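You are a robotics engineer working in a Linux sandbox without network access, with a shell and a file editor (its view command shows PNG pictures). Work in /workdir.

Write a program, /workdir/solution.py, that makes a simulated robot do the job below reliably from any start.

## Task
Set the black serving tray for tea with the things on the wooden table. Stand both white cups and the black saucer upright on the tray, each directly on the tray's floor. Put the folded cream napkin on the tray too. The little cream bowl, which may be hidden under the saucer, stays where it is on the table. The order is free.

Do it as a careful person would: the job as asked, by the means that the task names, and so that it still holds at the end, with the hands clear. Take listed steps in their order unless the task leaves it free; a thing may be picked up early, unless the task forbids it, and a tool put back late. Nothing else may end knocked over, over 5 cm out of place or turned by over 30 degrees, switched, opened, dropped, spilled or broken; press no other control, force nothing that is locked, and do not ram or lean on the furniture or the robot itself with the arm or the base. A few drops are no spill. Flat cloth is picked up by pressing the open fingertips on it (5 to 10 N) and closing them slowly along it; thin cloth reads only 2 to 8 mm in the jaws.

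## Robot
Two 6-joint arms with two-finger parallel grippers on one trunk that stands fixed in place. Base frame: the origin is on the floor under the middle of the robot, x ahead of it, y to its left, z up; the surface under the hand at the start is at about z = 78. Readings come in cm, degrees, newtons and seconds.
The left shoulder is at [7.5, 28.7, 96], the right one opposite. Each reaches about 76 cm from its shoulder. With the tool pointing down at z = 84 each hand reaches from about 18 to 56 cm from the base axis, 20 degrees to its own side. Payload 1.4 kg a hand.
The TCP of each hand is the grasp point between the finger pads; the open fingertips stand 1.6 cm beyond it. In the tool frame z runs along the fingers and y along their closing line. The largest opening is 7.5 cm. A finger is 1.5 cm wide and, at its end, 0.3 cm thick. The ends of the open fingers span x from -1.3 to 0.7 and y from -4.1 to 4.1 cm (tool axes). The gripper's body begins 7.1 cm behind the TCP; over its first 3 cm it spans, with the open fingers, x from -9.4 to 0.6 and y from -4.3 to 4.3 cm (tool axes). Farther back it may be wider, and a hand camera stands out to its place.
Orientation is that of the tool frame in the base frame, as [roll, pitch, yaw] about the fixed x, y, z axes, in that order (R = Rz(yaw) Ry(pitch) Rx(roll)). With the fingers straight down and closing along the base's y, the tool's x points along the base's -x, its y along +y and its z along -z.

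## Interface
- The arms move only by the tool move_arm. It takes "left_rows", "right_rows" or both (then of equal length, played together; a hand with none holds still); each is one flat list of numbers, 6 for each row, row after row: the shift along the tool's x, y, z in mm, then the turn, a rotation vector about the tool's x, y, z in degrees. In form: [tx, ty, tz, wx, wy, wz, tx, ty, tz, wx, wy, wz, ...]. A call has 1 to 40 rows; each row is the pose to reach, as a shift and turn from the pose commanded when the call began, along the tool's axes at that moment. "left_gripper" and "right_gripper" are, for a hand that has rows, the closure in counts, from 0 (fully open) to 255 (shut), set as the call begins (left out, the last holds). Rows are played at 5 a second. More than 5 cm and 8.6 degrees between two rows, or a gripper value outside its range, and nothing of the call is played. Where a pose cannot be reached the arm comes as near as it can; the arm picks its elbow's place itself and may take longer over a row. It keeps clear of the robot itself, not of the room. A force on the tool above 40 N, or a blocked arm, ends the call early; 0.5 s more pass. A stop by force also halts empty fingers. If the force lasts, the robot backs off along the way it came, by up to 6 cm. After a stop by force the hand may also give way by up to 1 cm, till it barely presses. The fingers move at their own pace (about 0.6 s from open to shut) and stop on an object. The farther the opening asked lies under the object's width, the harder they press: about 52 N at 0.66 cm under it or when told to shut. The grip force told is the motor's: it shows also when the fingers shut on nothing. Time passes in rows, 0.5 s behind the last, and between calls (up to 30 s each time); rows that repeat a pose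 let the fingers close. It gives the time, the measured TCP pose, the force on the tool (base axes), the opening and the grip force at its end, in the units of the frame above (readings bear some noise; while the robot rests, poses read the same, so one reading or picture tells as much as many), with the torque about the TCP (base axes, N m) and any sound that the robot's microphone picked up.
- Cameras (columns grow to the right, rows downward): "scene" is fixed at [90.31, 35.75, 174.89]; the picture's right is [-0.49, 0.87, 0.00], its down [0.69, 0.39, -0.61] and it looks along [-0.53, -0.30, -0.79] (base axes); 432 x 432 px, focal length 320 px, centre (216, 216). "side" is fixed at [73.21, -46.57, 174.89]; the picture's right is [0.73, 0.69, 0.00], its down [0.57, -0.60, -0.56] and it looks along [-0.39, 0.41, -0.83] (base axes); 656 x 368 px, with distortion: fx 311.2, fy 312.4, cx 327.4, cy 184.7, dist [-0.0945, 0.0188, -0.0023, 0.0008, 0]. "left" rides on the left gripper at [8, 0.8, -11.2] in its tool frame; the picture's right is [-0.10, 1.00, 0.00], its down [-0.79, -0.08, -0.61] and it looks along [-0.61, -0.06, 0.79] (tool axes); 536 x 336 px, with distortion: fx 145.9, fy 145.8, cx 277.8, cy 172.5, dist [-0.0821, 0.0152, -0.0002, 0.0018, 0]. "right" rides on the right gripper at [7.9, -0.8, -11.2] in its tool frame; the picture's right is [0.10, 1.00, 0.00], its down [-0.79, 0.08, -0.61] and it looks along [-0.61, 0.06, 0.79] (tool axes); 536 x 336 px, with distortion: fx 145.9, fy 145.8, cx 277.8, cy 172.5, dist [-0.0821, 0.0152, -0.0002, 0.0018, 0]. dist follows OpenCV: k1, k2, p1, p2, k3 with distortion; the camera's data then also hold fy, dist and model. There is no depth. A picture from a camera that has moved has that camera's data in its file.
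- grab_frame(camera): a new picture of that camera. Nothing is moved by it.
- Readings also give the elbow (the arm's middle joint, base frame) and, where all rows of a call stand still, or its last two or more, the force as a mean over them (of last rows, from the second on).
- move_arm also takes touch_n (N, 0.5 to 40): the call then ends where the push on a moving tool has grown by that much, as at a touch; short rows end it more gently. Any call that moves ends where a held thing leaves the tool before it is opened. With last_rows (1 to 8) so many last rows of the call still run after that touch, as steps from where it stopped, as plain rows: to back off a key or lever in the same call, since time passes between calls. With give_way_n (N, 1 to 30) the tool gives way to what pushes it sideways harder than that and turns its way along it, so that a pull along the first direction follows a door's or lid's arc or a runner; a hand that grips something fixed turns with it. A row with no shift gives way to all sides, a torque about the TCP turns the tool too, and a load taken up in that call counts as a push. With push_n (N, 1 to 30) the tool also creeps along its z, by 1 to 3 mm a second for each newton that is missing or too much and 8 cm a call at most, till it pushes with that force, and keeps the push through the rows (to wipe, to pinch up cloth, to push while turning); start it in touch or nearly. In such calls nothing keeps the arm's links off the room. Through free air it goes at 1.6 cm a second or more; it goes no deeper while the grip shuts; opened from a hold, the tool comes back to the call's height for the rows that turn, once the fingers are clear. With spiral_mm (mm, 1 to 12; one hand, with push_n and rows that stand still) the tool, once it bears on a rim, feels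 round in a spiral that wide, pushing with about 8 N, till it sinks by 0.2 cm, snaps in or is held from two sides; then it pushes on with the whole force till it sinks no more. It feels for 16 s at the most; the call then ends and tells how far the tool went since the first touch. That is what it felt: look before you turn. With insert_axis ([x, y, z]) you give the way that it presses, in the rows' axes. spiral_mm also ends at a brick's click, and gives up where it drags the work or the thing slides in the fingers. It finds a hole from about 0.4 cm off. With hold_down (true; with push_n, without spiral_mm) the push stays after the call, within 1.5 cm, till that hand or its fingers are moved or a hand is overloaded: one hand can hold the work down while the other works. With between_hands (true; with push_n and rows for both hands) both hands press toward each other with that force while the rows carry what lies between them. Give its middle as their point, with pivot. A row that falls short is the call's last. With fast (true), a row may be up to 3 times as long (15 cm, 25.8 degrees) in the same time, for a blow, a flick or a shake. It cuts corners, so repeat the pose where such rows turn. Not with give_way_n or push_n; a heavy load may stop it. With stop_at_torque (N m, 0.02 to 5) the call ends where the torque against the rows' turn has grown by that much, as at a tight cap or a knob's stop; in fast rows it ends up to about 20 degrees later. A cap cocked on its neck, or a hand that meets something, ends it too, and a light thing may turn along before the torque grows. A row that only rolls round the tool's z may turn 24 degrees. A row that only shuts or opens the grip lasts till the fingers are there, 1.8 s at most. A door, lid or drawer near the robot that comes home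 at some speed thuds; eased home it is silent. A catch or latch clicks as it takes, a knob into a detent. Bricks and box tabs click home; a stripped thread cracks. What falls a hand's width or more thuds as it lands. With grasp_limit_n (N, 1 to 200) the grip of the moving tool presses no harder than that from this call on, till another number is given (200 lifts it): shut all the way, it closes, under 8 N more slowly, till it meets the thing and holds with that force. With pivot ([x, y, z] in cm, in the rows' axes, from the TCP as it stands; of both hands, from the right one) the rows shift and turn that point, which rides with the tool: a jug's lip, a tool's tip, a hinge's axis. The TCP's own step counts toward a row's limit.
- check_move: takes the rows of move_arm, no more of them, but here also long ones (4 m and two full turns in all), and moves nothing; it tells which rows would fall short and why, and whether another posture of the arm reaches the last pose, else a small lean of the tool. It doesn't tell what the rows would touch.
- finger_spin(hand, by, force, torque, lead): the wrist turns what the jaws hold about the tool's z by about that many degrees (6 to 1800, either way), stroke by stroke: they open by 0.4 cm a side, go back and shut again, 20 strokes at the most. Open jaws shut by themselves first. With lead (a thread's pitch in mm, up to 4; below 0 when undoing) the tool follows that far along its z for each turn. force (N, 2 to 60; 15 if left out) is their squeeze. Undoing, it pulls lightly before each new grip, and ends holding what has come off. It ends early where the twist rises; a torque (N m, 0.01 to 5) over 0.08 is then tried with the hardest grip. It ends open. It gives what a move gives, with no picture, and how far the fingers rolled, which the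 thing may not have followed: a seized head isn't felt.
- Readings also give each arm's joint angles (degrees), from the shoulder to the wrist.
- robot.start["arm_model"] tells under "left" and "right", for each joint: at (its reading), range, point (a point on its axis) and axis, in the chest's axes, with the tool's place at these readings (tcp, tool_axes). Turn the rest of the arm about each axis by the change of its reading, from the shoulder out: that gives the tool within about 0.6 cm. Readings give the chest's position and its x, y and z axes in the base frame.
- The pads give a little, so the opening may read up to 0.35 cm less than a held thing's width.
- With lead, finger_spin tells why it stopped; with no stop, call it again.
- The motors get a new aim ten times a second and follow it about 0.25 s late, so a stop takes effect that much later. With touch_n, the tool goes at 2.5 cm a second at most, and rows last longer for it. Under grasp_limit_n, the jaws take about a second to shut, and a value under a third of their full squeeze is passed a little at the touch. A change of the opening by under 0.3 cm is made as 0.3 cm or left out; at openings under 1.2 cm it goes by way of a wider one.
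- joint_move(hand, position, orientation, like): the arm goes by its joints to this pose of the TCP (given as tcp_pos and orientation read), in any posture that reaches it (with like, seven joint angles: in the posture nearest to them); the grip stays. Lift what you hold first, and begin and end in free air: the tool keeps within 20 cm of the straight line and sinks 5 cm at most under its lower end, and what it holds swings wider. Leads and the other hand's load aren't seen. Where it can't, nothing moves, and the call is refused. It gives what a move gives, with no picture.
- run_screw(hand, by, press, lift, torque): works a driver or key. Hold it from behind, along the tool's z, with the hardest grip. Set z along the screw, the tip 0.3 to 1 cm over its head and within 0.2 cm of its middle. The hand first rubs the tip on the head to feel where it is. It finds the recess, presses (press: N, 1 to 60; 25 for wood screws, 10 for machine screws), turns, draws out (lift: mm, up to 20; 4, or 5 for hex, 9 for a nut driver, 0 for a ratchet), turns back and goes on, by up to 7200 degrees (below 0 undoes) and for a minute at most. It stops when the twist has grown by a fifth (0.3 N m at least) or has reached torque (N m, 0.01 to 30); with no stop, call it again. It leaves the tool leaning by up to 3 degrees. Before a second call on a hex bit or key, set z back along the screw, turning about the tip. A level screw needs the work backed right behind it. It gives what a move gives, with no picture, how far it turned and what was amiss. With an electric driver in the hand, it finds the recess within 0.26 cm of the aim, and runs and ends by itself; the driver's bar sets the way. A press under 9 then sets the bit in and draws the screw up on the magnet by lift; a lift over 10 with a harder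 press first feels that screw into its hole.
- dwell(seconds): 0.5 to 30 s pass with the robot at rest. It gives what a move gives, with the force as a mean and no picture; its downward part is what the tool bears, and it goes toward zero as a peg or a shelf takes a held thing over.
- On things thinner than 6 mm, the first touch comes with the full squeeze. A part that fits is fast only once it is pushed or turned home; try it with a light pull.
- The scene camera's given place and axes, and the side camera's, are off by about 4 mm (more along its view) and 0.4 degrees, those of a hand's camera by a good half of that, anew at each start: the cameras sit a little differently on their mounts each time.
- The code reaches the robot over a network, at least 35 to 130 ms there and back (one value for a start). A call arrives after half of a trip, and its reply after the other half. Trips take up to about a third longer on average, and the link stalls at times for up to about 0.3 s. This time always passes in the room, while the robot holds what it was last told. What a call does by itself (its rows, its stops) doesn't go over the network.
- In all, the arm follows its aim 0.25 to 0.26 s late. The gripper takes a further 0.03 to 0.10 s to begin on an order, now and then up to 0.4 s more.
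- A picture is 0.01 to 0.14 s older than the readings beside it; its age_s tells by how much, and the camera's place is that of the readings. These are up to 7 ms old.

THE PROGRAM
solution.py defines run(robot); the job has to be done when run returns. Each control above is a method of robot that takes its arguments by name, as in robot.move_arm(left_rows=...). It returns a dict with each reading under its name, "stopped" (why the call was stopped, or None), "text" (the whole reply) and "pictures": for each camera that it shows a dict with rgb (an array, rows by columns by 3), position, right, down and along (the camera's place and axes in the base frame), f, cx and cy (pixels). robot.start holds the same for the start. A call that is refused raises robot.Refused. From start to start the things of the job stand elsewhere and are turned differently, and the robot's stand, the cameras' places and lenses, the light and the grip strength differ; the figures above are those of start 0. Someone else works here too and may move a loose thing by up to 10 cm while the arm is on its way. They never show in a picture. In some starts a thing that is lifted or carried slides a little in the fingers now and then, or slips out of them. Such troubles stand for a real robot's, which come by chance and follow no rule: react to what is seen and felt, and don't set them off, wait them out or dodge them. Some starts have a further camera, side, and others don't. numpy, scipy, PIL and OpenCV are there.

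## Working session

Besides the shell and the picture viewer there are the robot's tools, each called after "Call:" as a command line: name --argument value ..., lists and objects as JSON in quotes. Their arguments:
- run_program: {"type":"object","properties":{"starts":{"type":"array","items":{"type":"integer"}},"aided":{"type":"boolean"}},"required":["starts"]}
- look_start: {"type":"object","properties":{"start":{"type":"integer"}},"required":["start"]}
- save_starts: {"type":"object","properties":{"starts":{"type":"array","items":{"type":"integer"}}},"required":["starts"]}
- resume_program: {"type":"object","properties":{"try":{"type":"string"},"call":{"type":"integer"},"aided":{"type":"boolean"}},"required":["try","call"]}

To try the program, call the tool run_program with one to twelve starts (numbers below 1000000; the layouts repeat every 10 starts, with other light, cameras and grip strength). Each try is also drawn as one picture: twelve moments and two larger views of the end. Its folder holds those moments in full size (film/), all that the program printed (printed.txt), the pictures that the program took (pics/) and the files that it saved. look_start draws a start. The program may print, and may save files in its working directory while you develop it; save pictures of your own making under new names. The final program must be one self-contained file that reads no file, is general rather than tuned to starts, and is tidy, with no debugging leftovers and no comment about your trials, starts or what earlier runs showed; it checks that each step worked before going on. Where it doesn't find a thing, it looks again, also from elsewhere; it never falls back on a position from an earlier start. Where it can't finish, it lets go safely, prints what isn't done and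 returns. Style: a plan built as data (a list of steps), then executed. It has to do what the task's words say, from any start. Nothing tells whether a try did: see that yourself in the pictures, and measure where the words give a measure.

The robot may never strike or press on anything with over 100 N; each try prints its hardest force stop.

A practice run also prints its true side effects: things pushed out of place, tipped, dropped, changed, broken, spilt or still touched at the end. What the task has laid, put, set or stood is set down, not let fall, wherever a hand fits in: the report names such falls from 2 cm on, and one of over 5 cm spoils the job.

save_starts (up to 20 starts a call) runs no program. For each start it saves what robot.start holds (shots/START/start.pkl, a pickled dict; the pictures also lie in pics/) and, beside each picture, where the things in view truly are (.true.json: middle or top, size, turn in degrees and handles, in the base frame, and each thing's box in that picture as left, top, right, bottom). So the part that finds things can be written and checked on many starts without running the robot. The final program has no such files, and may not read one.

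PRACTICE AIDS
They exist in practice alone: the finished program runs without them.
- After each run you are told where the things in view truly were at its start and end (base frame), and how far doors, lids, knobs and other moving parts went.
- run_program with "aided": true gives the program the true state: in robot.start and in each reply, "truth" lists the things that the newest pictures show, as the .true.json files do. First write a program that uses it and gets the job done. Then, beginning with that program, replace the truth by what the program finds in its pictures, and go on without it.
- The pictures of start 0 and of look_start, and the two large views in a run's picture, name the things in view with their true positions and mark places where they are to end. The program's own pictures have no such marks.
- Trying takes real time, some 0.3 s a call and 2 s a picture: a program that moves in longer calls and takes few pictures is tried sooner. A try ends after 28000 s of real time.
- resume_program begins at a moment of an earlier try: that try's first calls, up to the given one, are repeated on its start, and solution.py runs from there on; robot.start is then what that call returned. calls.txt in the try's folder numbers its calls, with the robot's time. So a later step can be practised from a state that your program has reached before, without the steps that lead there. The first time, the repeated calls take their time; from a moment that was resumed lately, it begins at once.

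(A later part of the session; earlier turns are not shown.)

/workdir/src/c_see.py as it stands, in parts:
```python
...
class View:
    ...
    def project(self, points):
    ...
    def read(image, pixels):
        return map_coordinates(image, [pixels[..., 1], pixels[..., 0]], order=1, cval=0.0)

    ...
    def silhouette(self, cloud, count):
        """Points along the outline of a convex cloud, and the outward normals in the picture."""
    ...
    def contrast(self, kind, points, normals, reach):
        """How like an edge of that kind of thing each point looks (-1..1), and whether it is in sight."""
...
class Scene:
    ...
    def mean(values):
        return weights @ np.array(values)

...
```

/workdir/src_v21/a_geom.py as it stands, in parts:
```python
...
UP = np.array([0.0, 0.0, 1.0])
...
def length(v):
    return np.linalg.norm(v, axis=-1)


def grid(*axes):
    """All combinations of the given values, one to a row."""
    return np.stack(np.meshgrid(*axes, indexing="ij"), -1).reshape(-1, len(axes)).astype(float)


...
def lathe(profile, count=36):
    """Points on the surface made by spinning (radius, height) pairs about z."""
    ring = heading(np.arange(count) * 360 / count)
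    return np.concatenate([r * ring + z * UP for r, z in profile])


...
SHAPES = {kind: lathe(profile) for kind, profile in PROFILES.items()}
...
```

View /workdir/pics/m1.png

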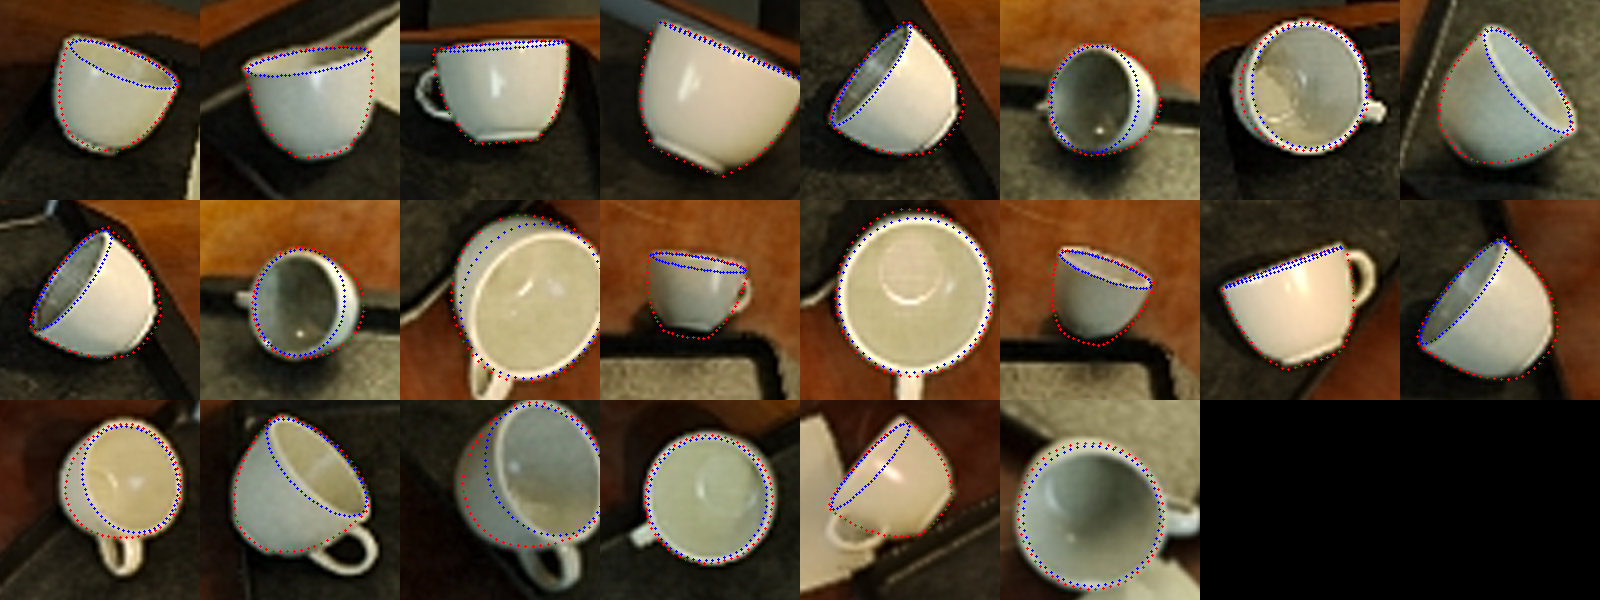

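```bash
cd /workdir; export OMP_NUM_THREADS=1 OPENBLAS_NUM_THREADS=1; cat > dev/lean.py <<'EOF'
def tipped(vectors):
    """Rotations that tip the upright by these (x, y) angles."""
    return Rotation.from_rotvec(np.radians(np.cross(UP, np.pad(vectors, ((0, 0), (0, 1)))))).as_matrix()
def rim_score(view, feet, lean, reach):
    middle=feet.mean(0)
    points,normals=view.silhouette(lathe([(4.42,6.55)])@lean.T+middle,40)
    px=view.project(points-middle+feet[:,None])
    on,within,beyond=(view.read(view.light,px+k*reach*normals) for k in (0,-1,1))
    f=lambda r:r/(np.abs(r)+K)
    return (view.read(view.open,px)*(W_IN*f(on-within)+(1-W_IN)*f(on-beyond))).mean(1)
W_IN=0.7;K=0.3;WR=0.6;SIZES=(0.97,1.03);RR=1.8
def lean_scores(views, offsets, feet, lean, reach):
    out=[]
    for view,o in zip(views,offsets):
        middle=feet.mean(0)
        points,normals=view.silhouette(SHAPES['cup']@lean.T+middle+o,56)
        values,seen=view.contrast('cup',points-middle+feet[:,None],normals,reach)
        out.append(values.sum(1)/np.maximum(seen.sum(1),30)+WR*rim_score(view,feet+o,lean,RR))
    return np.array(out)
def find_lean(views, offsets, cup):
    def search(middle, leans, span, step, reach, sizes=(1,)):
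        s=np.arange(-span,span+.01,step); res=[]; g=grid(s,s,[0])
        for (vec,lean),size in product(zip(leans,tipped(leans)),sizes):
            feet=middle+g-size*(lean@(4*UP)*(1,1,0)+(SHAPES['cup']@lean[2]).min()*UP)
            sc=lean_scores(views,offsets,feet,size*lean,reach); i=sc.mean(0).argmax()
            res.append((sc[:,length(g-g[i])<0.5].max(1).mean(),vec,middle+g[i],feet[i],size*lean))
        return sorted(res,key=lambda r:-r[0])
    coarse=grid(np.arange(-60,61,15),np.arange(-60,61,15)); coarse=coarse[(length(coarse)>20)&(length(coarse)<68)]
    up=search(search(cup.foot,np.zeros((1,2)),2,0.4,1.5)[0][2],grid([0],[0]),0.6,0.2,1.2,SIZES)[0]
    top=search(cup.foot,coarse,2,0.4,1.5)[:3]
    fine=[search(t[2],t[1]+grid([-5,0,5],[-5,0,5]),0.6,0.2,1.2,SIZES)[0] for t in top]
    return up,max(fine,key=lambda r:r[0])
EOF
python3 dev/t33.py;python3 dev/t33.py 'W_IN=1;K=0.3'; python3 dev/t33.py 'W_IN=0.6;K=0.15;WR=0.5'
```

```text
start23:105 tilt 32 | q0.71 up 0.61 lean 0.83 [-30.  10.] 32 | q0.74 up 0.62 lean 0.94 [-55.   0.] 55
start47:36 tilt 44 | q0.53 up 0.39 lean 0.95 [-40.   0.] 40 | q0.53 up 0.36 lean 0.97 [-40.   0.] 40
start51:27 tilt 60 | q0.67 up 0.50 lean 1.01 [-35. -45.] 57 | q0.63 up 0.46 lean 0.95 [-35. -45.] 57
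start51:65 tilt 51 | q0.73 up 0.57 lean 1.05 [45. 25.] 51 | q0.78 up 0.73 lean 1.14 [45. 20.] 49
start51:87 tilt 60 | q0.70 up 0.55 lean 1.04 [-30. -50.] 58 | q0.65 up 0.45 lean 0.98 [-30. -50.] 58
start52:38 tilt 48 | q0.73 up 0.62 lean 0.96 [ 0. 45.] 45 | q0.79 up 0.82 lean 1.10 [ 0. 50.] 50
start52:57 tilt 31 | q0.78 up 0.82 lean 1.04 [10. 30.] 32 | q0.83 up 1.15 lean 1.18 [15. 30.] 34
start53:20 tilt 60 | q0.59 up 0.47 lean 0.92 [-30. -50.] 58 | q0.58 up 0.46 lean 0.95 [-30. -55.] 63
start53:36 tilt 46 | q0.70 up 0.48 lean 1.02 [-10.  45.] 46 | q0.75 up 0.63 lean 1.00 [-10.  45.] 46
start54:19 tilt 46 | q0.77 up 0.72 lean 0.99 [35. 25.] 43 | q0.69 up 0.58 lean 1.08 [40. 25.] 47
start58:55 tilt 55 | q0.61 up 0.54 lean 0.74 [ 20. -40.] 45 | q0.62 up 0.41 lean 0.81 [ 20. -45.] 49
upright 112 [-0.12 -0.12 -0.11 -0.1  -0.09 -0.07  0.01  0.01] t0.5
upright 112 [0.01 0.01 0.02 0.02 0.02 0.04 0.04 0.05] t0.3
start23:105 tilt 32 | q0.71 up 0.44 lean 0.74 [-30.  10.] 32 | q0.74 up 0.45 lean 0.89 [-55.   0.] 55
start47:36 tilt 44 | q0.53 up 0.21 lean 0.91 [-40.   0.] 40 | q0.53 up 0.22 lean 0.92 [-40.   0.] 40
start51:27 tilt 60 | q0.67 up 0.42 lean 0.99 [-35. -50.] 61 | q0.63 up 0.30 lean 0.89 [-35. -50.] 61
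start51:65 tilt 51 | q0.73 up 0.48 lean 0.98 [45. 25.] 51 | q0.78 up 0.62 lean 1.14 [45. 25.] 51
start51:87 tilt 60 | q0.70 up 0.49 lean 1.02 [-30. -50.] 58 | q0.65 up 0.35 lean 0.92 [-30. -50.] 58
start52:38 tilt 48 | q0.73 up 0.46 lean 0.88 [ 0. 45.] 45 | q0.79 up 0.65 lean 0.96 [ 0. 55.] 55
start52:57 tilt 31 | q0.78 up 0.70 lean 0.95 [15. 30.] 34 | q0.83 up 1.09 lean 1.01 [ 5. 40.] 40
start53:20 tilt 60 | q0.59 up 0.31 lean 0.87 [-30. -55.] 63 | q0.58 up 0.31 lean 0.90 [-30. -55.] 63
start53:36 tilt 46 | q0.70 up 0.36 lean 0.96 [-10.  45.] 46 | q0.75 up 0.48 lean 0.94 [-10.  45.] 46
start54:19 tilt 46 | q0.77 up 0.65 lean 0.88 [35. 25.] 43 | q0.69 up 0.47 lean 1.03 [40. 25.] 47
start58:55 tilt 55 | q0.61 up 0.49 lean 0.67 [ 20. -45.] 49 | q0.62 up 0.31 lean 0.78 [ 20. -45.] 49
upright 112 [-0.08 -0.07 -0.07 -0.07 -0.02 -0.02  0.05  0.05] t0.5
upright 112 [0.03 0.03 0.04 0.04 0.06 0.06 0.06 0.07] t0.2
start23:105 tilt 32 | q0.71 up 0.66 lean 0.85 [-30.  10.] 32 | q0.74 up 0.67 lean 0.97 [-30.  10.] 32
start47:36 tilt 44 | q0.53 up 0.44 lean 0.95 [-40.   0.] 40 | q0.53 up 0.43 lean 0.97 [-40.   0.] 40
start51:27 tilt 60 | q0.67 up 0.54 lean 1.01 [-30. -50.] 58 | q0.63 up 0.52 lean 0.95 [-30. -50.] 58
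start51:65 tilt 51 | q0.73 up 0.60 lean 1.06 [45. 25.] 51 | q0.78 up 0.77 lean 1.15 [45. 20.] 49
start51:87 tilt 60 | q0.70 up 0.58 lean 1.04 [-25. -50.] 56 | q0.65 up 0.50 lean 0.97 [-25. -50.] 56
start52:38 tilt 48 | q0.73 up 0.66 lean 0.98 [ 0. 45.] 45 | q0.79 up 0.86 lean 1.12 [ 0. 50.] 50
start52:57 tilt 31 | q0.78 up 0.85 lean 1.06 [10. 30.] 32 | q0.83 up 1.16 lean 1.18 [15. 30.] 34
start53:20 tilt 60 | q0.59 up 0.52 lean 0.92 [-30. -50.] 58 | q0.58 up 0.50 lean 0.94 [-30. -55.] 63
start53:36 tilt 46 | q0.70 up 0.52 lean 1.04 [-10.  45.] 46 | q0.75 up 0.67 lean 1.01 [-5. 45.] 45
start54:19 tilt 46 | q0.77 up 0.75 lean 1.01 [35. 25.] 43 | q0.69 up 0.62 lean 1.08 [40. 25.] 47
start58:55 tilt 55 | q0.61 up 0.56 lean 0.76 [ 20. -40.] 45 | q0.62 up 0.45 lean 0.80 [ 20. -45.] 49
upright 112 [-0.1  -0.09 -0.08 -0.08 -0.07 -0.06  0.02  0.02] t0.5
upright 112 [0.   0.01 0.01 0.02 0.03 0.04 0.04 0.05] t0.3
```

```bash
cd /workdir; ls; wc -l src/*.py; cat dev/mk.sh; cat src/a_geom.py
```

```text
dev
pics
runs
shots
solution.py
src
src_v21
start0
  129 src/a_geom.py
   80 src/b_kin.py
  435 src/c_see.py
  289 src/d_plan.py
  135 src/e_arm.py
  367 src/f_job.py
   94 src/z_debug.py
 1529 total
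#!/bin/bash
# mk.sh [clean]
cd /workdir/src
if [ "$1" = clean ]; then cat [a-y]_*.py > ../solution.py; else cat [a-z]_*.py > ../solution.py; fi
python3 -c "import ast;ast.parse(open('/workdir/solution.py').read())"; python3 -m pyflakes ../solution.py 2>/dev/null; wc -l ../solution.py
"""Sets the serving tray for tea: saucer, napkin and both cups.

Lengths are in cm, angles in degrees, forces in N; places are in the base frame.
"""
from contextlib import suppress
from copy import copy
from dataclasses import dataclass, field, replace
from itertools import product

import cv2
import numpy as np
from scipy.ndimage import map_coordinates
from scipy.spatial.transform import Rotation
from scipy.special import logsumexp

UP = np.array([0.0, 0.0, 1.0])
UPRIGHT = np.eye(3)
TABLE_Z = 78.0
FLOOR_Z = TABLE_Z + 0.3              # the tray's floor


class Trouble(Exception):
    """A step did not go as planned."""


class NoWay(Trouble):
    """A step can't be planned as things stand; another one may clear the way."""


# ---------------------------------------------------------------- geometry

def heading(angle):
    """Level unit vectors at these angles from the base's x."""
    a = np.radians(angle)
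    return np.stack([np.cos(a), np.sin(a), np.zeros_like(a)], -1)


def turn(axis, angle):
    """Rotation matrices about the axis "x", "y" or "z"."""
    a = np.radians(angle)
    vectors = np.multiply.outer(a, np.eye(3)["xyz".index(axis)])
    return Rotation.from_rotvec(vectors.reshape(-1, 3)).as_matrix().reshape(np.shape(a) + (3, 3))


def tool_frame(head, tilt=0.0, roll=0.0):
    """Fingers pointing down, leant by tilt toward head, then rolled about themselves."""
    return turn("z", head) @ turn("y", -np.asarray(tilt)) @ np.diag([-1.0, 1.0, -1.0]) @ turn("z", roll)


def wrap(angle, period=360.0):
    return (angle + period / 2) % period - period / 2


def length(v):
    return np.linalg.norm(v, axis=-1)


def grid(*axes):
    """All combinations of the given values, one to a row."""
    return np.stack(np.meshgrid(*axes, indexing="ij"), -1).reshape(-1, len(axes)).astype(float)


def climb(score, start, spread, rounds=12, batch=240):
    """Maximises a batched score near start by the cross-entropy method."""
    rng = np.random.default_rng(0)
    best = mean = np.array(start, float)
    root = np.diag(np.array(spread, float))
    for _ in range(rounds):
        tries = mean + rng.standard_normal((batch, len(mean))) @ root
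        tries[0] = best
        values = score(tries)
        order = np.argsort(-values)[:batch // 8]
        best, value = tries[order[0]], values[order[0]]
        steps = tries[order] - mean
        root = np.linalg.cholesky(0.7 * steps.T @ steps / len(steps) + 0.3 * root.T @ root
                                  + 1e-9 * np.eye(len(mean))).T
        mean = tries[order].mean(0)
    return best, value


def box_depth(points, half):
    """How deep points (in a box's own axes) lie inside it; below 0 outside."""
    over = np.abs(points[..., :2]) - half
    return -length(np.maximum(over, 0)) - np.minimum(over.max(-1), 0)


def lathe(profile, count=36):
    """Points on the surface made by spinning (radius, height) pairs about z."""
    ring = heading(np.arange(count) * 360 / count)
    return np.concatenate([r * ring + z * UP for r, z in profile])


def mirrored(corners):
    """A quarter's corners, mirrored into all four quarters."""
    return np.concatenate([np.array(corners, float) * (sx, sy, 1) for sx in (1, -1) for sy in (1, -1)])


# ---------------------------------------------------------------- the things

PROFILES = {                         # outer (radius, height), from foot to rim
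    "cup": [(2.2, 0.0), (2.9, 0.8), (3.65, 2.0), (4.2, 3.5), (4.5, 5.0), (4.62, 6.6)],
    "saucer": [(4.2, 0.0), (7.5, 2.1), (7.5, 2.3)],
    "bowl": [(2.5, 0.0), (3.7, 1.5), (4.25, 3.0)],
}
RADIUS = {kind: profile[-1][0] for kind, profile in PROFILES.items()}
HEIGHT = {kind: profile[-1][1] for kind, profile in PROFILES.items()}
HANDLE = np.array([[5.6, 0, 5.6], [6.4, 0, 5.5], [7.0, 0, 4.9], [7.0, 0, 4.0], [6.3, 0, 3.1]])
TRAY_FLOOR = np.array([16.8, 13.3])  # half sizes
TRAY_OUTER = np.array([21.6, 15.15])
TRAY_HEIGHT = 2.3
NAPKIN = np.array([9.8, 5.4])
SHAPES = {kind: lathe(profile) for kind, profile in PROFILES.items()}
SHAPES["tray"] = mirrored([(21.6, 9.3, 2.1), (18.2, 14.4, 2.2), (17.0, 15.15, 2.2), (17.6, 14.2, 0)])
SHAPES["napkin"] = mirrored([(*NAPKIN, 0.3)])


@dataclass
class Thing:
    kind: str
    foot: np.ndarray                 # the middle of its underside
    yaw: float = 0.0                 # long axis of tray or napkin, handle of a cup
    half: np.ndarray = field(default_factory=NAPKIN.copy)   # the napkin's half sizes as it lies
    lean: np.ndarray = field(default_factory=UPRIGHT.copy)  # of a dish, as a hand's camera saw it

    def to_base(self, points):
        return points @ turn("z", self.yaw).T + self.foot

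    def to_own(self, points):
        return (points - self.foot) @ turn("z", self.yaw)
```

```bash
cd /workdir; cat src/c_see.py
```

```text
# ---------------------------------------------------------------- seeing

SEARCH_CELL = 0.5
SEARCH_X = np.arange(8.0, 100.0, SEARCH_CELL)
SEARCH_Y = np.arange(-72.0, 72.0, SEARCH_CELL)
TABLE_X, TABLE_Y = (18.0, 92.0), (-62.0, 60.0)       # where things are looked for
PALE = ("cup", "napkin", "bowl")


def level_off(step):
    return step / (np.abs(step) + 0.6)


class View:
    """A picture with its camera, and maps of how pale and how wooden each pixel looks."""

    def __init__(self, picture, in_the_way=(), trust=1.0):
        self.trust = trust
        self.place = np.array(picture["position"], float)
        axes = np.array([picture["right"], picture["down"], picture["along"]], float).T
        self.axes = Rotation.from_matrix(axes).as_matrix()
        self.focal = np.array([picture["f"], picture.get("fy", picture["f"])], float)
        self.centre = np.array([picture["cx"], picture["cy"]], float) - 0.5
        self.lens = np.array(picture.get("dist", np.zeros(5)), float)
        self.rgb = np.asarray(picture["rgb"])[..., :3]
        soft = cv2.GaussianBlur(self.rgb.astype(np.float32), (0, 0), 0.7)
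        self.wood = (soft[..., 0] - soft[..., 1]) / (soft.sum(2) + 20) / 0.1
        self.pale = np.log(soft[..., 2] + 15) / 0.5
        self.light = np.log(soft.mean(2) + 10) / 0.3
        self.red = np.log(soft[..., 0] + 10) / 0.15
        self.blue = (soft @ (1, -3, 2)) / (soft.sum(2) + 20) / 0.06
        self.open = np.ones(self.wood.shape, np.float32)     # 0 where the robot is in the way
        for cloud in in_the_way:
            self.cover(cloud)

    def cover(self, cloud):
        """Marks what lies behind a convex cloud as out of sight."""
        cloud = cloud[(cloud - self.place) @ self.axes[:, 2] > 1]
        if len(cloud) > 2:
            hull = cv2.convexHull(np.round(self.project(cloud)).astype(np.int32))
            cv2.fillConvexPoly(self.open, hull, 0)
            cv2.polylines(self.open, [hull], True, 0, 3)

    def without(self, cloud):
        view = copy(self)
        view.open = self.open.copy()
        view.cover(cloud)
        return view

    def project(self, points):
        q = (points - self.place) @ self.axes
        depth = np.maximum(q[..., 2], 1e-3)
        x, y = q[..., 0] / depth, q[..., 1] / depth
        r2 = np.minimum(x * x + y * y, 9.0)
        k1, k2, p1, p2, k3 = self.lens
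        gain = 1 + r2 * (k1 + r2 * (k2 + r2 * k3))
        bent = np.stack([x * gain + 2 * p1 * x * y + p2 * (r2 + 2 * x * x),
                         y * gain + 2 * p2 * x * y + p1 * (r2 + 2 * y * y)], -1)
        return np.clip(bent * self.focal + self.centre, -3000, 3000)

    def rays(self, pixels):
        matrix = np.array([[self.focal[0], 0, self.centre[0]], [0, self.focal[1], self.centre[1]], [0, 0, 1]])
        flat = cv2.undistortPointsIter(np.asarray(pixels, float).reshape(-1, 1, 2), matrix, self.lens,
                                       None, None, (3, 40, 1e-6)).reshape(-1, 2)
        rays = np.c_[flat, np.ones(len(flat))] @ self.axes.T
        return rays / length(rays)[:, None]

    @staticmethod
    def read(image, pixels):
        return map_coordinates(image, [pixels[..., 1], pixels[..., 0]], order=1, cval=0.0)

    def from_above(self, image, z):
        """The image as it would look from straight above, for things at height z."""
        x, y = np.meshgrid(SEARCH_X, SEARCH_Y, indexing="ij")
        pixels = self.project(np.stack([x, y, np.full_like(x, z)], -1)).astype(np.float32)
        return cv2.remap(image, pixels[..., 0], pixels[..., 1], cv2.INTER_LINEAR)

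    def silhouette(self, cloud, count):
        """Points along the outline of a convex cloud, and the outward normals in the picture."""
        pixels = self.project(cloud)
        hull = cv2.convexHull(pixels.astype(np.float32), returnPoints=False)[:, 0]
        hull = np.r_[hull, hull[0]]
        run = np.r_[0, np.cumsum(length(np.diff(pixels[hull], axis=0)) + 1e-6)]

        def at(share):
            return np.stack([np.interp(share * run[-1], run, cloud[hull, k], period=run[-1]) for k in range(3)], -1)

        share = (np.arange(count) + 0.5) / count
        along = self.project(at(share + 0.3 / count)) - self.project(at(share - 0.3 / count))
        normals = along[:, ::-1] * (1, -1) / (length(along)[:, None] + 1e-9)
        points = at(share)
        return points, normals * np.sign(((self.project(points) - pixels.mean(0)) * normals).sum())

    def contrast(self, kind, points, normals, reach):
        """How like an edge of that kind of thing each point looks (-1..1), and whether it is in sight."""
        pixels = self.project(points)
        inner, outer = pixels - reach * normals, pixels + reach * normals

        def rise(image, far=1):
            return self.read(image, pixels + far * reach * normals) - self.read(image, pixels - far * reach * normals)

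        def line(way):
            a, b, c = (2.5 * self.read(self.light, pixels + k * reach * way) for k in (-1, 0, 1))
            return 0.7 * level_off(np.hypot(a - c, 2 * b - a - c)) + 0.2 * level_off(2 * np.maximum(2 * b - a - c, 0))

        if kind in PALE:
            value = level_off(-rise(self.pale))
        elif kind == "glossy":       # black glaze, seen at a slant, may mirror the windows
            red = rise(self.red)
            value = 0.45 * level_off(1.5 * rise(self.wood)) + 0.7 * level_off(np.maximum(red, -0.8 * red) / 2)
        elif kind == "faint":        # black on black: a thin line, a little bluer inside, and no mere shadow
            value = (line(normals) - line(normals[:, ::-1] * (1, -1))
                     - 0.3 * level_off(rise(self.blue, 2)) - 0.15 * level_off(2.5 * rise(self.light)))
        else:
            value = level_off(1.5 * rise(self.wood))
        seen = np.minimum(self.read(self.open, inner), self.read(self.open, outer)) > 0.99
        return seen * value, seen


@dataclass
class Sighting:
    thing: Thing
    quality: float                   # mean contrast along the part of the outline in sight
    seen: float                      # that part's share
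    fits: list = None                # the single views' sightings behind a merged one


def fit_outline(view, guess):
    """Shifts, sizes and turns a thing on its level until its outline lies on the picture's edges."""
    kind, thing, size = guess.kind, guess, np.ones(3)
    spread = np.array([1.2, 1.2] + {"tray": [0.015, 2.0], "napkin": [0.05, 4.0, 0.05]}.get(kind, [0.025]))
    cloud = SHAPES[kind] * np.r_[guess.half / NAPKIN, 1]

    def unpack(x):
        x = np.pad(x, ((0, 0), (0, 5 - x.shape[1])))
        none = np.zeros(len(x))
        return np.c_[x[:, :2], none], np.exp(np.c_[x[:, 2] + x[:, 4], x[:, 2] - x[:, 4], none]), x[:, 3]

    for reach, share in ((2.5, 1.0), (1.4, 0.3)):
        points, normals = view.silhouette(thing.to_base(cloud * size), 96 if kind == "tray" else 56)
        own = thing.to_own(points)

        def edges(x):
            shift, stretch, yaw = unpack(x)
            moved = (own * stretch[:, None]) @ turn("z", thing.yaw + yaw).transpose(0, 2, 1)
            return view.contrast(kind, moved + (thing.foot + shift)[:, None], normals, reach)

        best = climb(lambda x: edges(x)[0].mean(1) - 0.003 * length(x / spread) ** 2,
                     np.zeros(len(spread)), share * spread, rounds=6, batch=200)[0]
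        values, seen = edges(best[None])
        shift, stretch, yaw = (part[0] for part in unpack(best[None]))
        thing, size = replace(thing, foot=thing.foot + shift, yaw=thing.yaw + yaw), size * stretch
    if kind == "napkin":
        thing.half = guess.half * size[:2]
    return Sighting(thing, values.sum() / max(seen.sum(), 1), seen.mean())


def candidates(views, kind, z, count):
    """The likeliest places of a thing with its foot at z: alike inside, unlike just outside."""
    size = {"tray": 30, "napkin": 14, "saucer": 11, "bowl": 8}[kind]
    span = np.arange(-size, size + 0.01, SEARCH_CELL)
    cells = grid(span, span, [0]).reshape(len(span), len(span), 3)
    level = z + (0.3 if kind == "napkin" else 2.1)
    looks = sight = 0
    for view in views:
        plain = np.clip((1.5 - view.wood) / 0.8, 0, 1)
        white = np.clip((view.pale - np.percentile(view.pale, 99) + 2.0) / 1.2, 0, 1)
        image = {"tray": plain, "saucer": plain * (1 - white)}.get(kind, plain * white)
        looks = looks + view.from_above((image * view.open).astype(np.float32), level)
        sight = sight + view.from_above(view.open, level)
    looks = np.where(sight > 0.5, looks / np.maximum(sight, 0.5), 0.4).astype(np.float32)
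    yaws = {"tray": np.arange(0, 180, 5), "napkin": np.arange(0, 180, 10)}.get(kind, [0])
    scores = []
    for yaw in yaws:
        own = cells @ turn("z", yaw)
        if kind == "tray":
            depth = box_depth(own, TRAY_OUTER - (0.8, 0))
        elif kind == "napkin":
            depth = box_depth(own, NAPKIN)
        else:
            depth = RADIUS[kind] - length(own)
        inside, around = (depth > 0.3) & (depth < 5), (depth < -0.5) & (depth > -2.8)
        scores.append(cv2.filter2D(looks, -1, (inside / inside.sum() - around / around.sum()).astype(np.float32)))
    best, which = np.max(scores, 0), np.argmax(scores, 0)
    x, y = np.meshgrid(SEARCH_X, SEARCH_Y, indexing="ij")
    best[(x < TABLE_X[0]) | (x > TABLE_X[1]) | (y < TABLE_Y[0]) | (y > TABLE_Y[1])] = -1
    found = []
    for _ in range(count):
        i = np.unravel_index(best.argmax(), best.shape)
        if best[i] > 0.15:
            found.append(Thing(kind, np.array([x[i], y[i], z]), float(yaws[which[i]])))
        best[np.hypot(x - x[i], y - y[i]) < 7] = -1
    return found


def handle_direction(views, cups):
    """The direction of a cup's handle; cups holds the cup as it lies in each view."""
    angles = np.arange(0, 360, 5)
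    total = np.zeros(len(angles))
    for view, cup in zip(views, cups):
        body = np.zeros(view.wood.shape, np.float32)
        outline = view.project(view.silhouette(SHAPES["cup"] * (1.1, 1.1, 1.02) + cup.foot, 40)[0])
        cv2.fillConvexPoly(body, np.round(outline).astype(np.int32), 1)
        pixels = view.project(HANDLE @ turn("z", angles).transpose(0, 2, 1) + cup.foot)
        shown = view.read(view.open * (1 - body), pixels) > 0.5
        pale = view.read(view.pale, pixels)
        sides = [np.where(np.roll(shown, k, 0), np.roll(pale, k, 0), -np.inf) for k in (4, -4)]
        beside = np.where(np.isfinite(np.maximum(*sides)), np.maximum(*sides), pale)
        total += np.where(shown, np.clip(pale - beside, -0.5, 1.5) - 0.2, 0).mean(1)
    return float(angles[(total + 0.5 * (np.roll(total, 1) + np.roll(total, -1))).argmax()])


def fit_dish(view, guess, span, freedom=1.0):
    """A cup's or saucer's place as a hand camera sees it; freedom is the play given to height and lean."""
    kind, rim = guess.kind, HEIGHT[guess.kind] * UP
    look = "glossy" if kind == "saucer" else kind
    ring, play = heading(np.arange(0, 360, 9)), freedom * np.array([1.0, 4.0, 4.0])
    x = np.zeros(5)

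    def lean(x):
        return Rotation.from_rotvec(np.radians(np.c_[x[:, 3:], np.zeros(len(x))])).as_matrix() @ guess.lean

    def placed(points, x):
        return (points - rim) @ lean(x).transpose(0, 2, 1) + (guess.foot + guess.lean @ rim + x[:, :3])[:, None]

    def bright_rim(x):
        on, within, beyond = (view.project(placed(r * ring + rim, x)) for r in (4.42, 3.8, 5.0))
        ridge = view.read(view.light, on) - (view.read(view.light, within) + view.read(view.light, beyond)) / 2
        return (view.read(view.open, on) * ridge / (np.abs(ridge) + 1)).mean(1)

    for stage, reach in enumerate((3.5, 2.2, 1.4, 1.0)):
        cloud = placed(SHAPES[kind], x[None])[0]
        points, normals = view.silhouette(cloud, 72)
        own = (points - placed(rim[None], x[None])[0]) @ lean(x[None])[0] + rim

        def score(tries):
            values, seen = view.contrast(look, placed(own, tries), normals, reach)
            total = values.sum(1) / np.maximum(seen.sum(1), 40)
            if kind == "cup" and stage:
                total = total + 0.4 * bright_rim(tries)
            return total - 0.006 * length(tries[:, 2:] / play) ** 2

        if stage == 0:
            steps = np.arange(-span, span + 0.01, 0.35)
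            tries = grid(steps, steps, play[0] * np.linspace(-1.2, 1.2, 5), [0], [0])
            x = tries[score(tries).argmax()]
        x = climb(score, x, np.r_[0.6, 0.6, 0.6 * play] / (1 + 0.7 * stage), rounds=10)[0]
    values, seen = view.contrast(look, placed(own, x[None]), normals, 1.5)
    quality = values.sum() / max(seen.sum(), 1)
    if kind == "cup":                # its shaded wall may look like the table, its rim never does
        quality = (quality + bright_rim(x[None])[0]) / 2
    found = replace(guess, foot=placed(np.zeros((1, 3)), x[None])[0, 0], lean=lean(x[None])[0])
    return Sighting(found, quality, seen.mean())


def plumb_error(view):
    """The turn that takes a hand camera's read axes to its true ones, from the room's upright edges.

    Returns None where too few edges agree."""
    grey = cv2.cvtColor(np.ascontiguousarray(view.rgb), cv2.COLOR_RGB2GRAY) / 255.0
    lines = cv2.createLineSegmentDetector().detect((255 * grey ** 0.6).astype(np.uint8))[0]
    if lines is None:
        return None
    ends = lines.reshape(-1, 2, 2).astype(float)
    size = length(ends[:, 0] - ends[:, 1])
    rays = view.rays(ends).reshape(-1, 2, 3)
    normals = np.cross(rays[:, 0], rays[:, 1])
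    normals /= length(normals)[:, None] + 1e-12
    level = length(rays.mean(1)[:, :2])
    keep = (size > 12) & (level > 0.5) & (np.abs(normals[:, 2]) < 0.22 * level) & (view.read(view.open, ends.mean(1)) > 0.99)
    normals, size, level = normals[keep], size[keep], level[keep]
    steps = np.radians(np.arange(-8, 8.01, 0.15))
    uprights = grid(steps, steps, [1])
    misfit = np.degrees(uprights @ normals.T / level) / (0.35 + 12 / size)
    best = (np.exp(-0.5 * misfit ** 2) @ size).argmax()
    if (np.abs(misfit[best]) < 2).sum() < 5 or np.abs(uprights[best, :2]).max() >= steps[-1]:
        return None
    return Rotation.from_rotvec([uprights[best, 1], -uprights[best, 0], 0]).as_matrix()


@dataclass
class Scene:
    tray: Thing = None
    offsets: np.ndarray = None       # how far from there each camera sees the tray
    saucer: Thing = None
    napkin: Thing = None
    bowl: Thing = None
    cups: list = field(default_factory=list)

    def solids(self, *but):
        things = [self.tray, self.saucer, self.bowl, *self.cups]
        return [t for t in things if t is not None and not any(t is b for b in but)]

    def depth_on_tray(self, points):
        return box_depth(self.tray.to_own(points), TRAY_FLOOR)

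    def resting(self, thing):
        """The thing at the height of what lies under it."""
        return replace(thing, foot=np.r_[thing.foot[:2], FLOOR_Z if self.depth_on_tray(thing.foot) > 0 else TABLE_Z])

    def missing(self):
        return ([kind for kind in ("tray", "saucer", "napkin") if getattr(self, kind) is None]
                + ["cup"] * (2 - len(self.cups)))


def sight(views, guess, offsets=None):
    """One thing fitted in every view, and the merged result; offsets are the views' own errors."""
    offsets = np.zeros((len(views), 3)) if offsets is None else offsets
    fits = [fit_outline(view, replace(guess, foot=guess.foot + offset)) for view, offset in zip(views, offsets)]
    weights = np.array([view.trust * fit.seen ** 2 * max(fit.quality - 0.3, 0.01) ** 2 + 1e-9
                        for view, fit in zip(views, fits)])
    weights /= weights.sum()

    def mean(values):
        return weights @ np.array(values)

    thing = replace(guess, foot=mean([fit.thing.foot for fit in fits] - offsets),
                    yaw=mean([fit.thing.yaw for fit in fits]), half=mean([fit.thing.half for fit in fits]))
    return Sighting(thing, mean([fit.quality for fit in fits]), mean([fit.seen for fit in fits]), fits)


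def best_of(sightings, least):
    good = [s for s in sightings if s.quality >= least and s.seen > 0.4]
    return max(good, key=lambda s: s.quality * s.seen ** 0.3, default=None)


def outline_scores(view, kind, feet, reach):
    """How well a dish's outline shows with its foot at each of these places, which lie close together."""
    middle = feet.mean(0)
    points, normals = view.silhouette(SHAPES[kind] + middle, 72)
    values, seen = view.contrast("faint" if kind == "saucer" else kind, points - middle + feet[:, None], normals, reach)
    return values.sum(1) / np.maximum(seen.sum(1), 50 if kind == "saucer" else 36)


def held_error(views, offsets, kind, foot):
    """How far from foot the fixed cameras see the dish that a hand holds over the tray."""
    steps = np.arange(-3.9, 4.0, 0.3)
    shifts = grid(steps, steps, [0])
    total, weight = np.zeros(3), 0.03
    for view, offset in zip(views, offsets):
        scores = outline_scores(view, kind, foot + offset + shifts, 1.3) / (0.5 if kind == "saucer" else 1)
        trust = max(scores.max() - 0.42, 0)
        total, weight = total + trust * shifts[scores.argmax()], weight + trust
    return total / weight


def saucer_on_tray(views, scene, former):
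    """The saucer if it stands on the tray, where its outline hardly shows; most likely at its former place."""
    feet = scene.tray.to_base(grid(np.arange(-16, 16.1, 0.4), np.arange(-12, 12.1, 0.4), [FLOOR_Z - TABLE_Z]))
    scores = [outline_scores(view, "saucer", feet + offset, 1.2) for view, offset in zip(views, scene.offsets)]
    score = np.average(scores, axis=0, weights=[view.trust for view in views])
    if former:
        score += 0.08 * np.exp(-length(feet - former.foot) ** 2 / 6)
    return Thing("saucer", feet[score.argmax()]) if score.max() > 0.27 else None


def cup_candidates(view, count):
    """The places on the table where a cup's outline shows best."""
    feet = grid(np.arange(*TABLE_X), np.arange(*TABLE_Y), [TABLE_Z])
    blocks = (feet[:, :2] // 20) @ (1, 100)
    scores = np.zeros(len(feet))
    for block in np.unique(blocks):
        scores[blocks == block] = outline_scores(view, "cup", feet[blocks == block], 2.5)
    found = []
    while len(found) < count and scores.max() > 0.3:
        found.append(Thing("cup", feet[scores.argmax()]))
        scores[length(feet - found[-1].foot) < 5] = 0
    return found


def round_things(views, scene, before):
    """The sightings of cups and of the bowl, best first."""
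    guesses = []
    for guess in (before.cups + [cup for view in views for cup in cup_candidates(view, 4)]
                  + candidates(views, "bowl", TABLE_Z, 4)):
        if all(length(guess.foot - other.foot) > 2.5 for other in guesses):
            guesses.append(scene.resting(replace(guess, kind="cup")))
    found = []
    for guess in guesses:
        cup = best_of([sight(views, guess, scene.offsets)], 0.4)
        found.append(cup and best_of([sight(views, scene.resting(cup.thing), scene.offsets)], 0.48))
        if scene.depth_on_tray(guess.foot) < 0:
            found.append(best_of([sight(views, replace(guess, kind="bowl"), scene.offsets)], 0.68))

    def rank(sighting):              # bowl and cup look alike, but the bowl stays where it is
        thing = sighting.thing
        former = before.bowl is not None and length(thing.foot - before.bowl.foot) < 4
        return sighting.quality * sighting.seen ** 0.3 + (thing.kind == "bowl") * (0.3 if former else -0.03)

    kept = []
    for sighting in sorted(filter(None, found), key=rank, reverse=True):
        if all(length(sighting.thing.foot - other.thing.foot) > 6.5 for other in kept):
            sighting.thing.yaw = handle_direction(views, [fit.thing for fit in sighting.fits])
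            kept.append(sighting)
    return kept


def read_scene(views, before):
    """Finds all things in the views, masking each once it is sure; before is the scene as last known."""
    tray = best_of([sight(views, guess) for guess in candidates(views, "tray", TABLE_Z, 2)], 0.42)
    if tray is None:
        return Scene()
    scene = Scene(tray.thing, np.array([(fit.thing.foot - tray.thing.foot) * (fit.quality > 0.42 and fit.seen > 0.5)
                                        for fit in tray.fits]))

    def mask(cloud):
        for view, offset in zip(views, scene.offsets):
            view.cover(cloud + offset)

    rounds = round_things(views, scene, before)
    scene.bowl = next((s.thing for s in rounds if s.thing.kind == "bowl"), None)
    cups = [s for s in rounds if s.thing.kind == "cup"]
    scene.cups = [s.thing for s in cups if s.quality > 0.62][:2]
    for thing in scene.solids(scene.tray):
        mask(1.1 * SHAPES[thing.kind] + thing.foot)

    guesses = candidates(views, "napkin", TABLE_Z, 2) + ([before.napkin] if before.napkin else [])
    napkin = best_of([sight(views, scene.resting(guess), scene.offsets) for guess in guesses], 0.5)
    if napkin:
        scene.napkin = napkin.thing
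        mask(scene.napkin.to_base(mirrored([(*scene.napkin.half + 0.3, 0.5)])))
        cups = [s for s in cups if box_depth(scene.napkin.to_own(s.thing.foot), scene.napkin.half) < 1.0]
    scene.cups = (scene.cups + [s.thing for s in cups if s.quality <= 0.62])[:2]

    z = TABLE_Z + (HEIGHT["bowl"] if scene.bowl is None else 0)
    saucers = [sight(views, guess, scene.offsets) for guess in candidates(views, "saucer", z, 4)]
    saucer = best_of([s for s in saucers if box_depth(scene.tray.to_own(s.thing.foot), TRAY_OUTER) < 1], 0.58)
    if saucer:
        scene.saucer = saucer.thing
        scene.bowl = scene.bowl or Thing("bowl", np.r_[saucer.thing.foot[:2], TABLE_Z])
    else:
        scene.saucer = saucer_on_tray(views, scene, before.saucer)
    return scene
```

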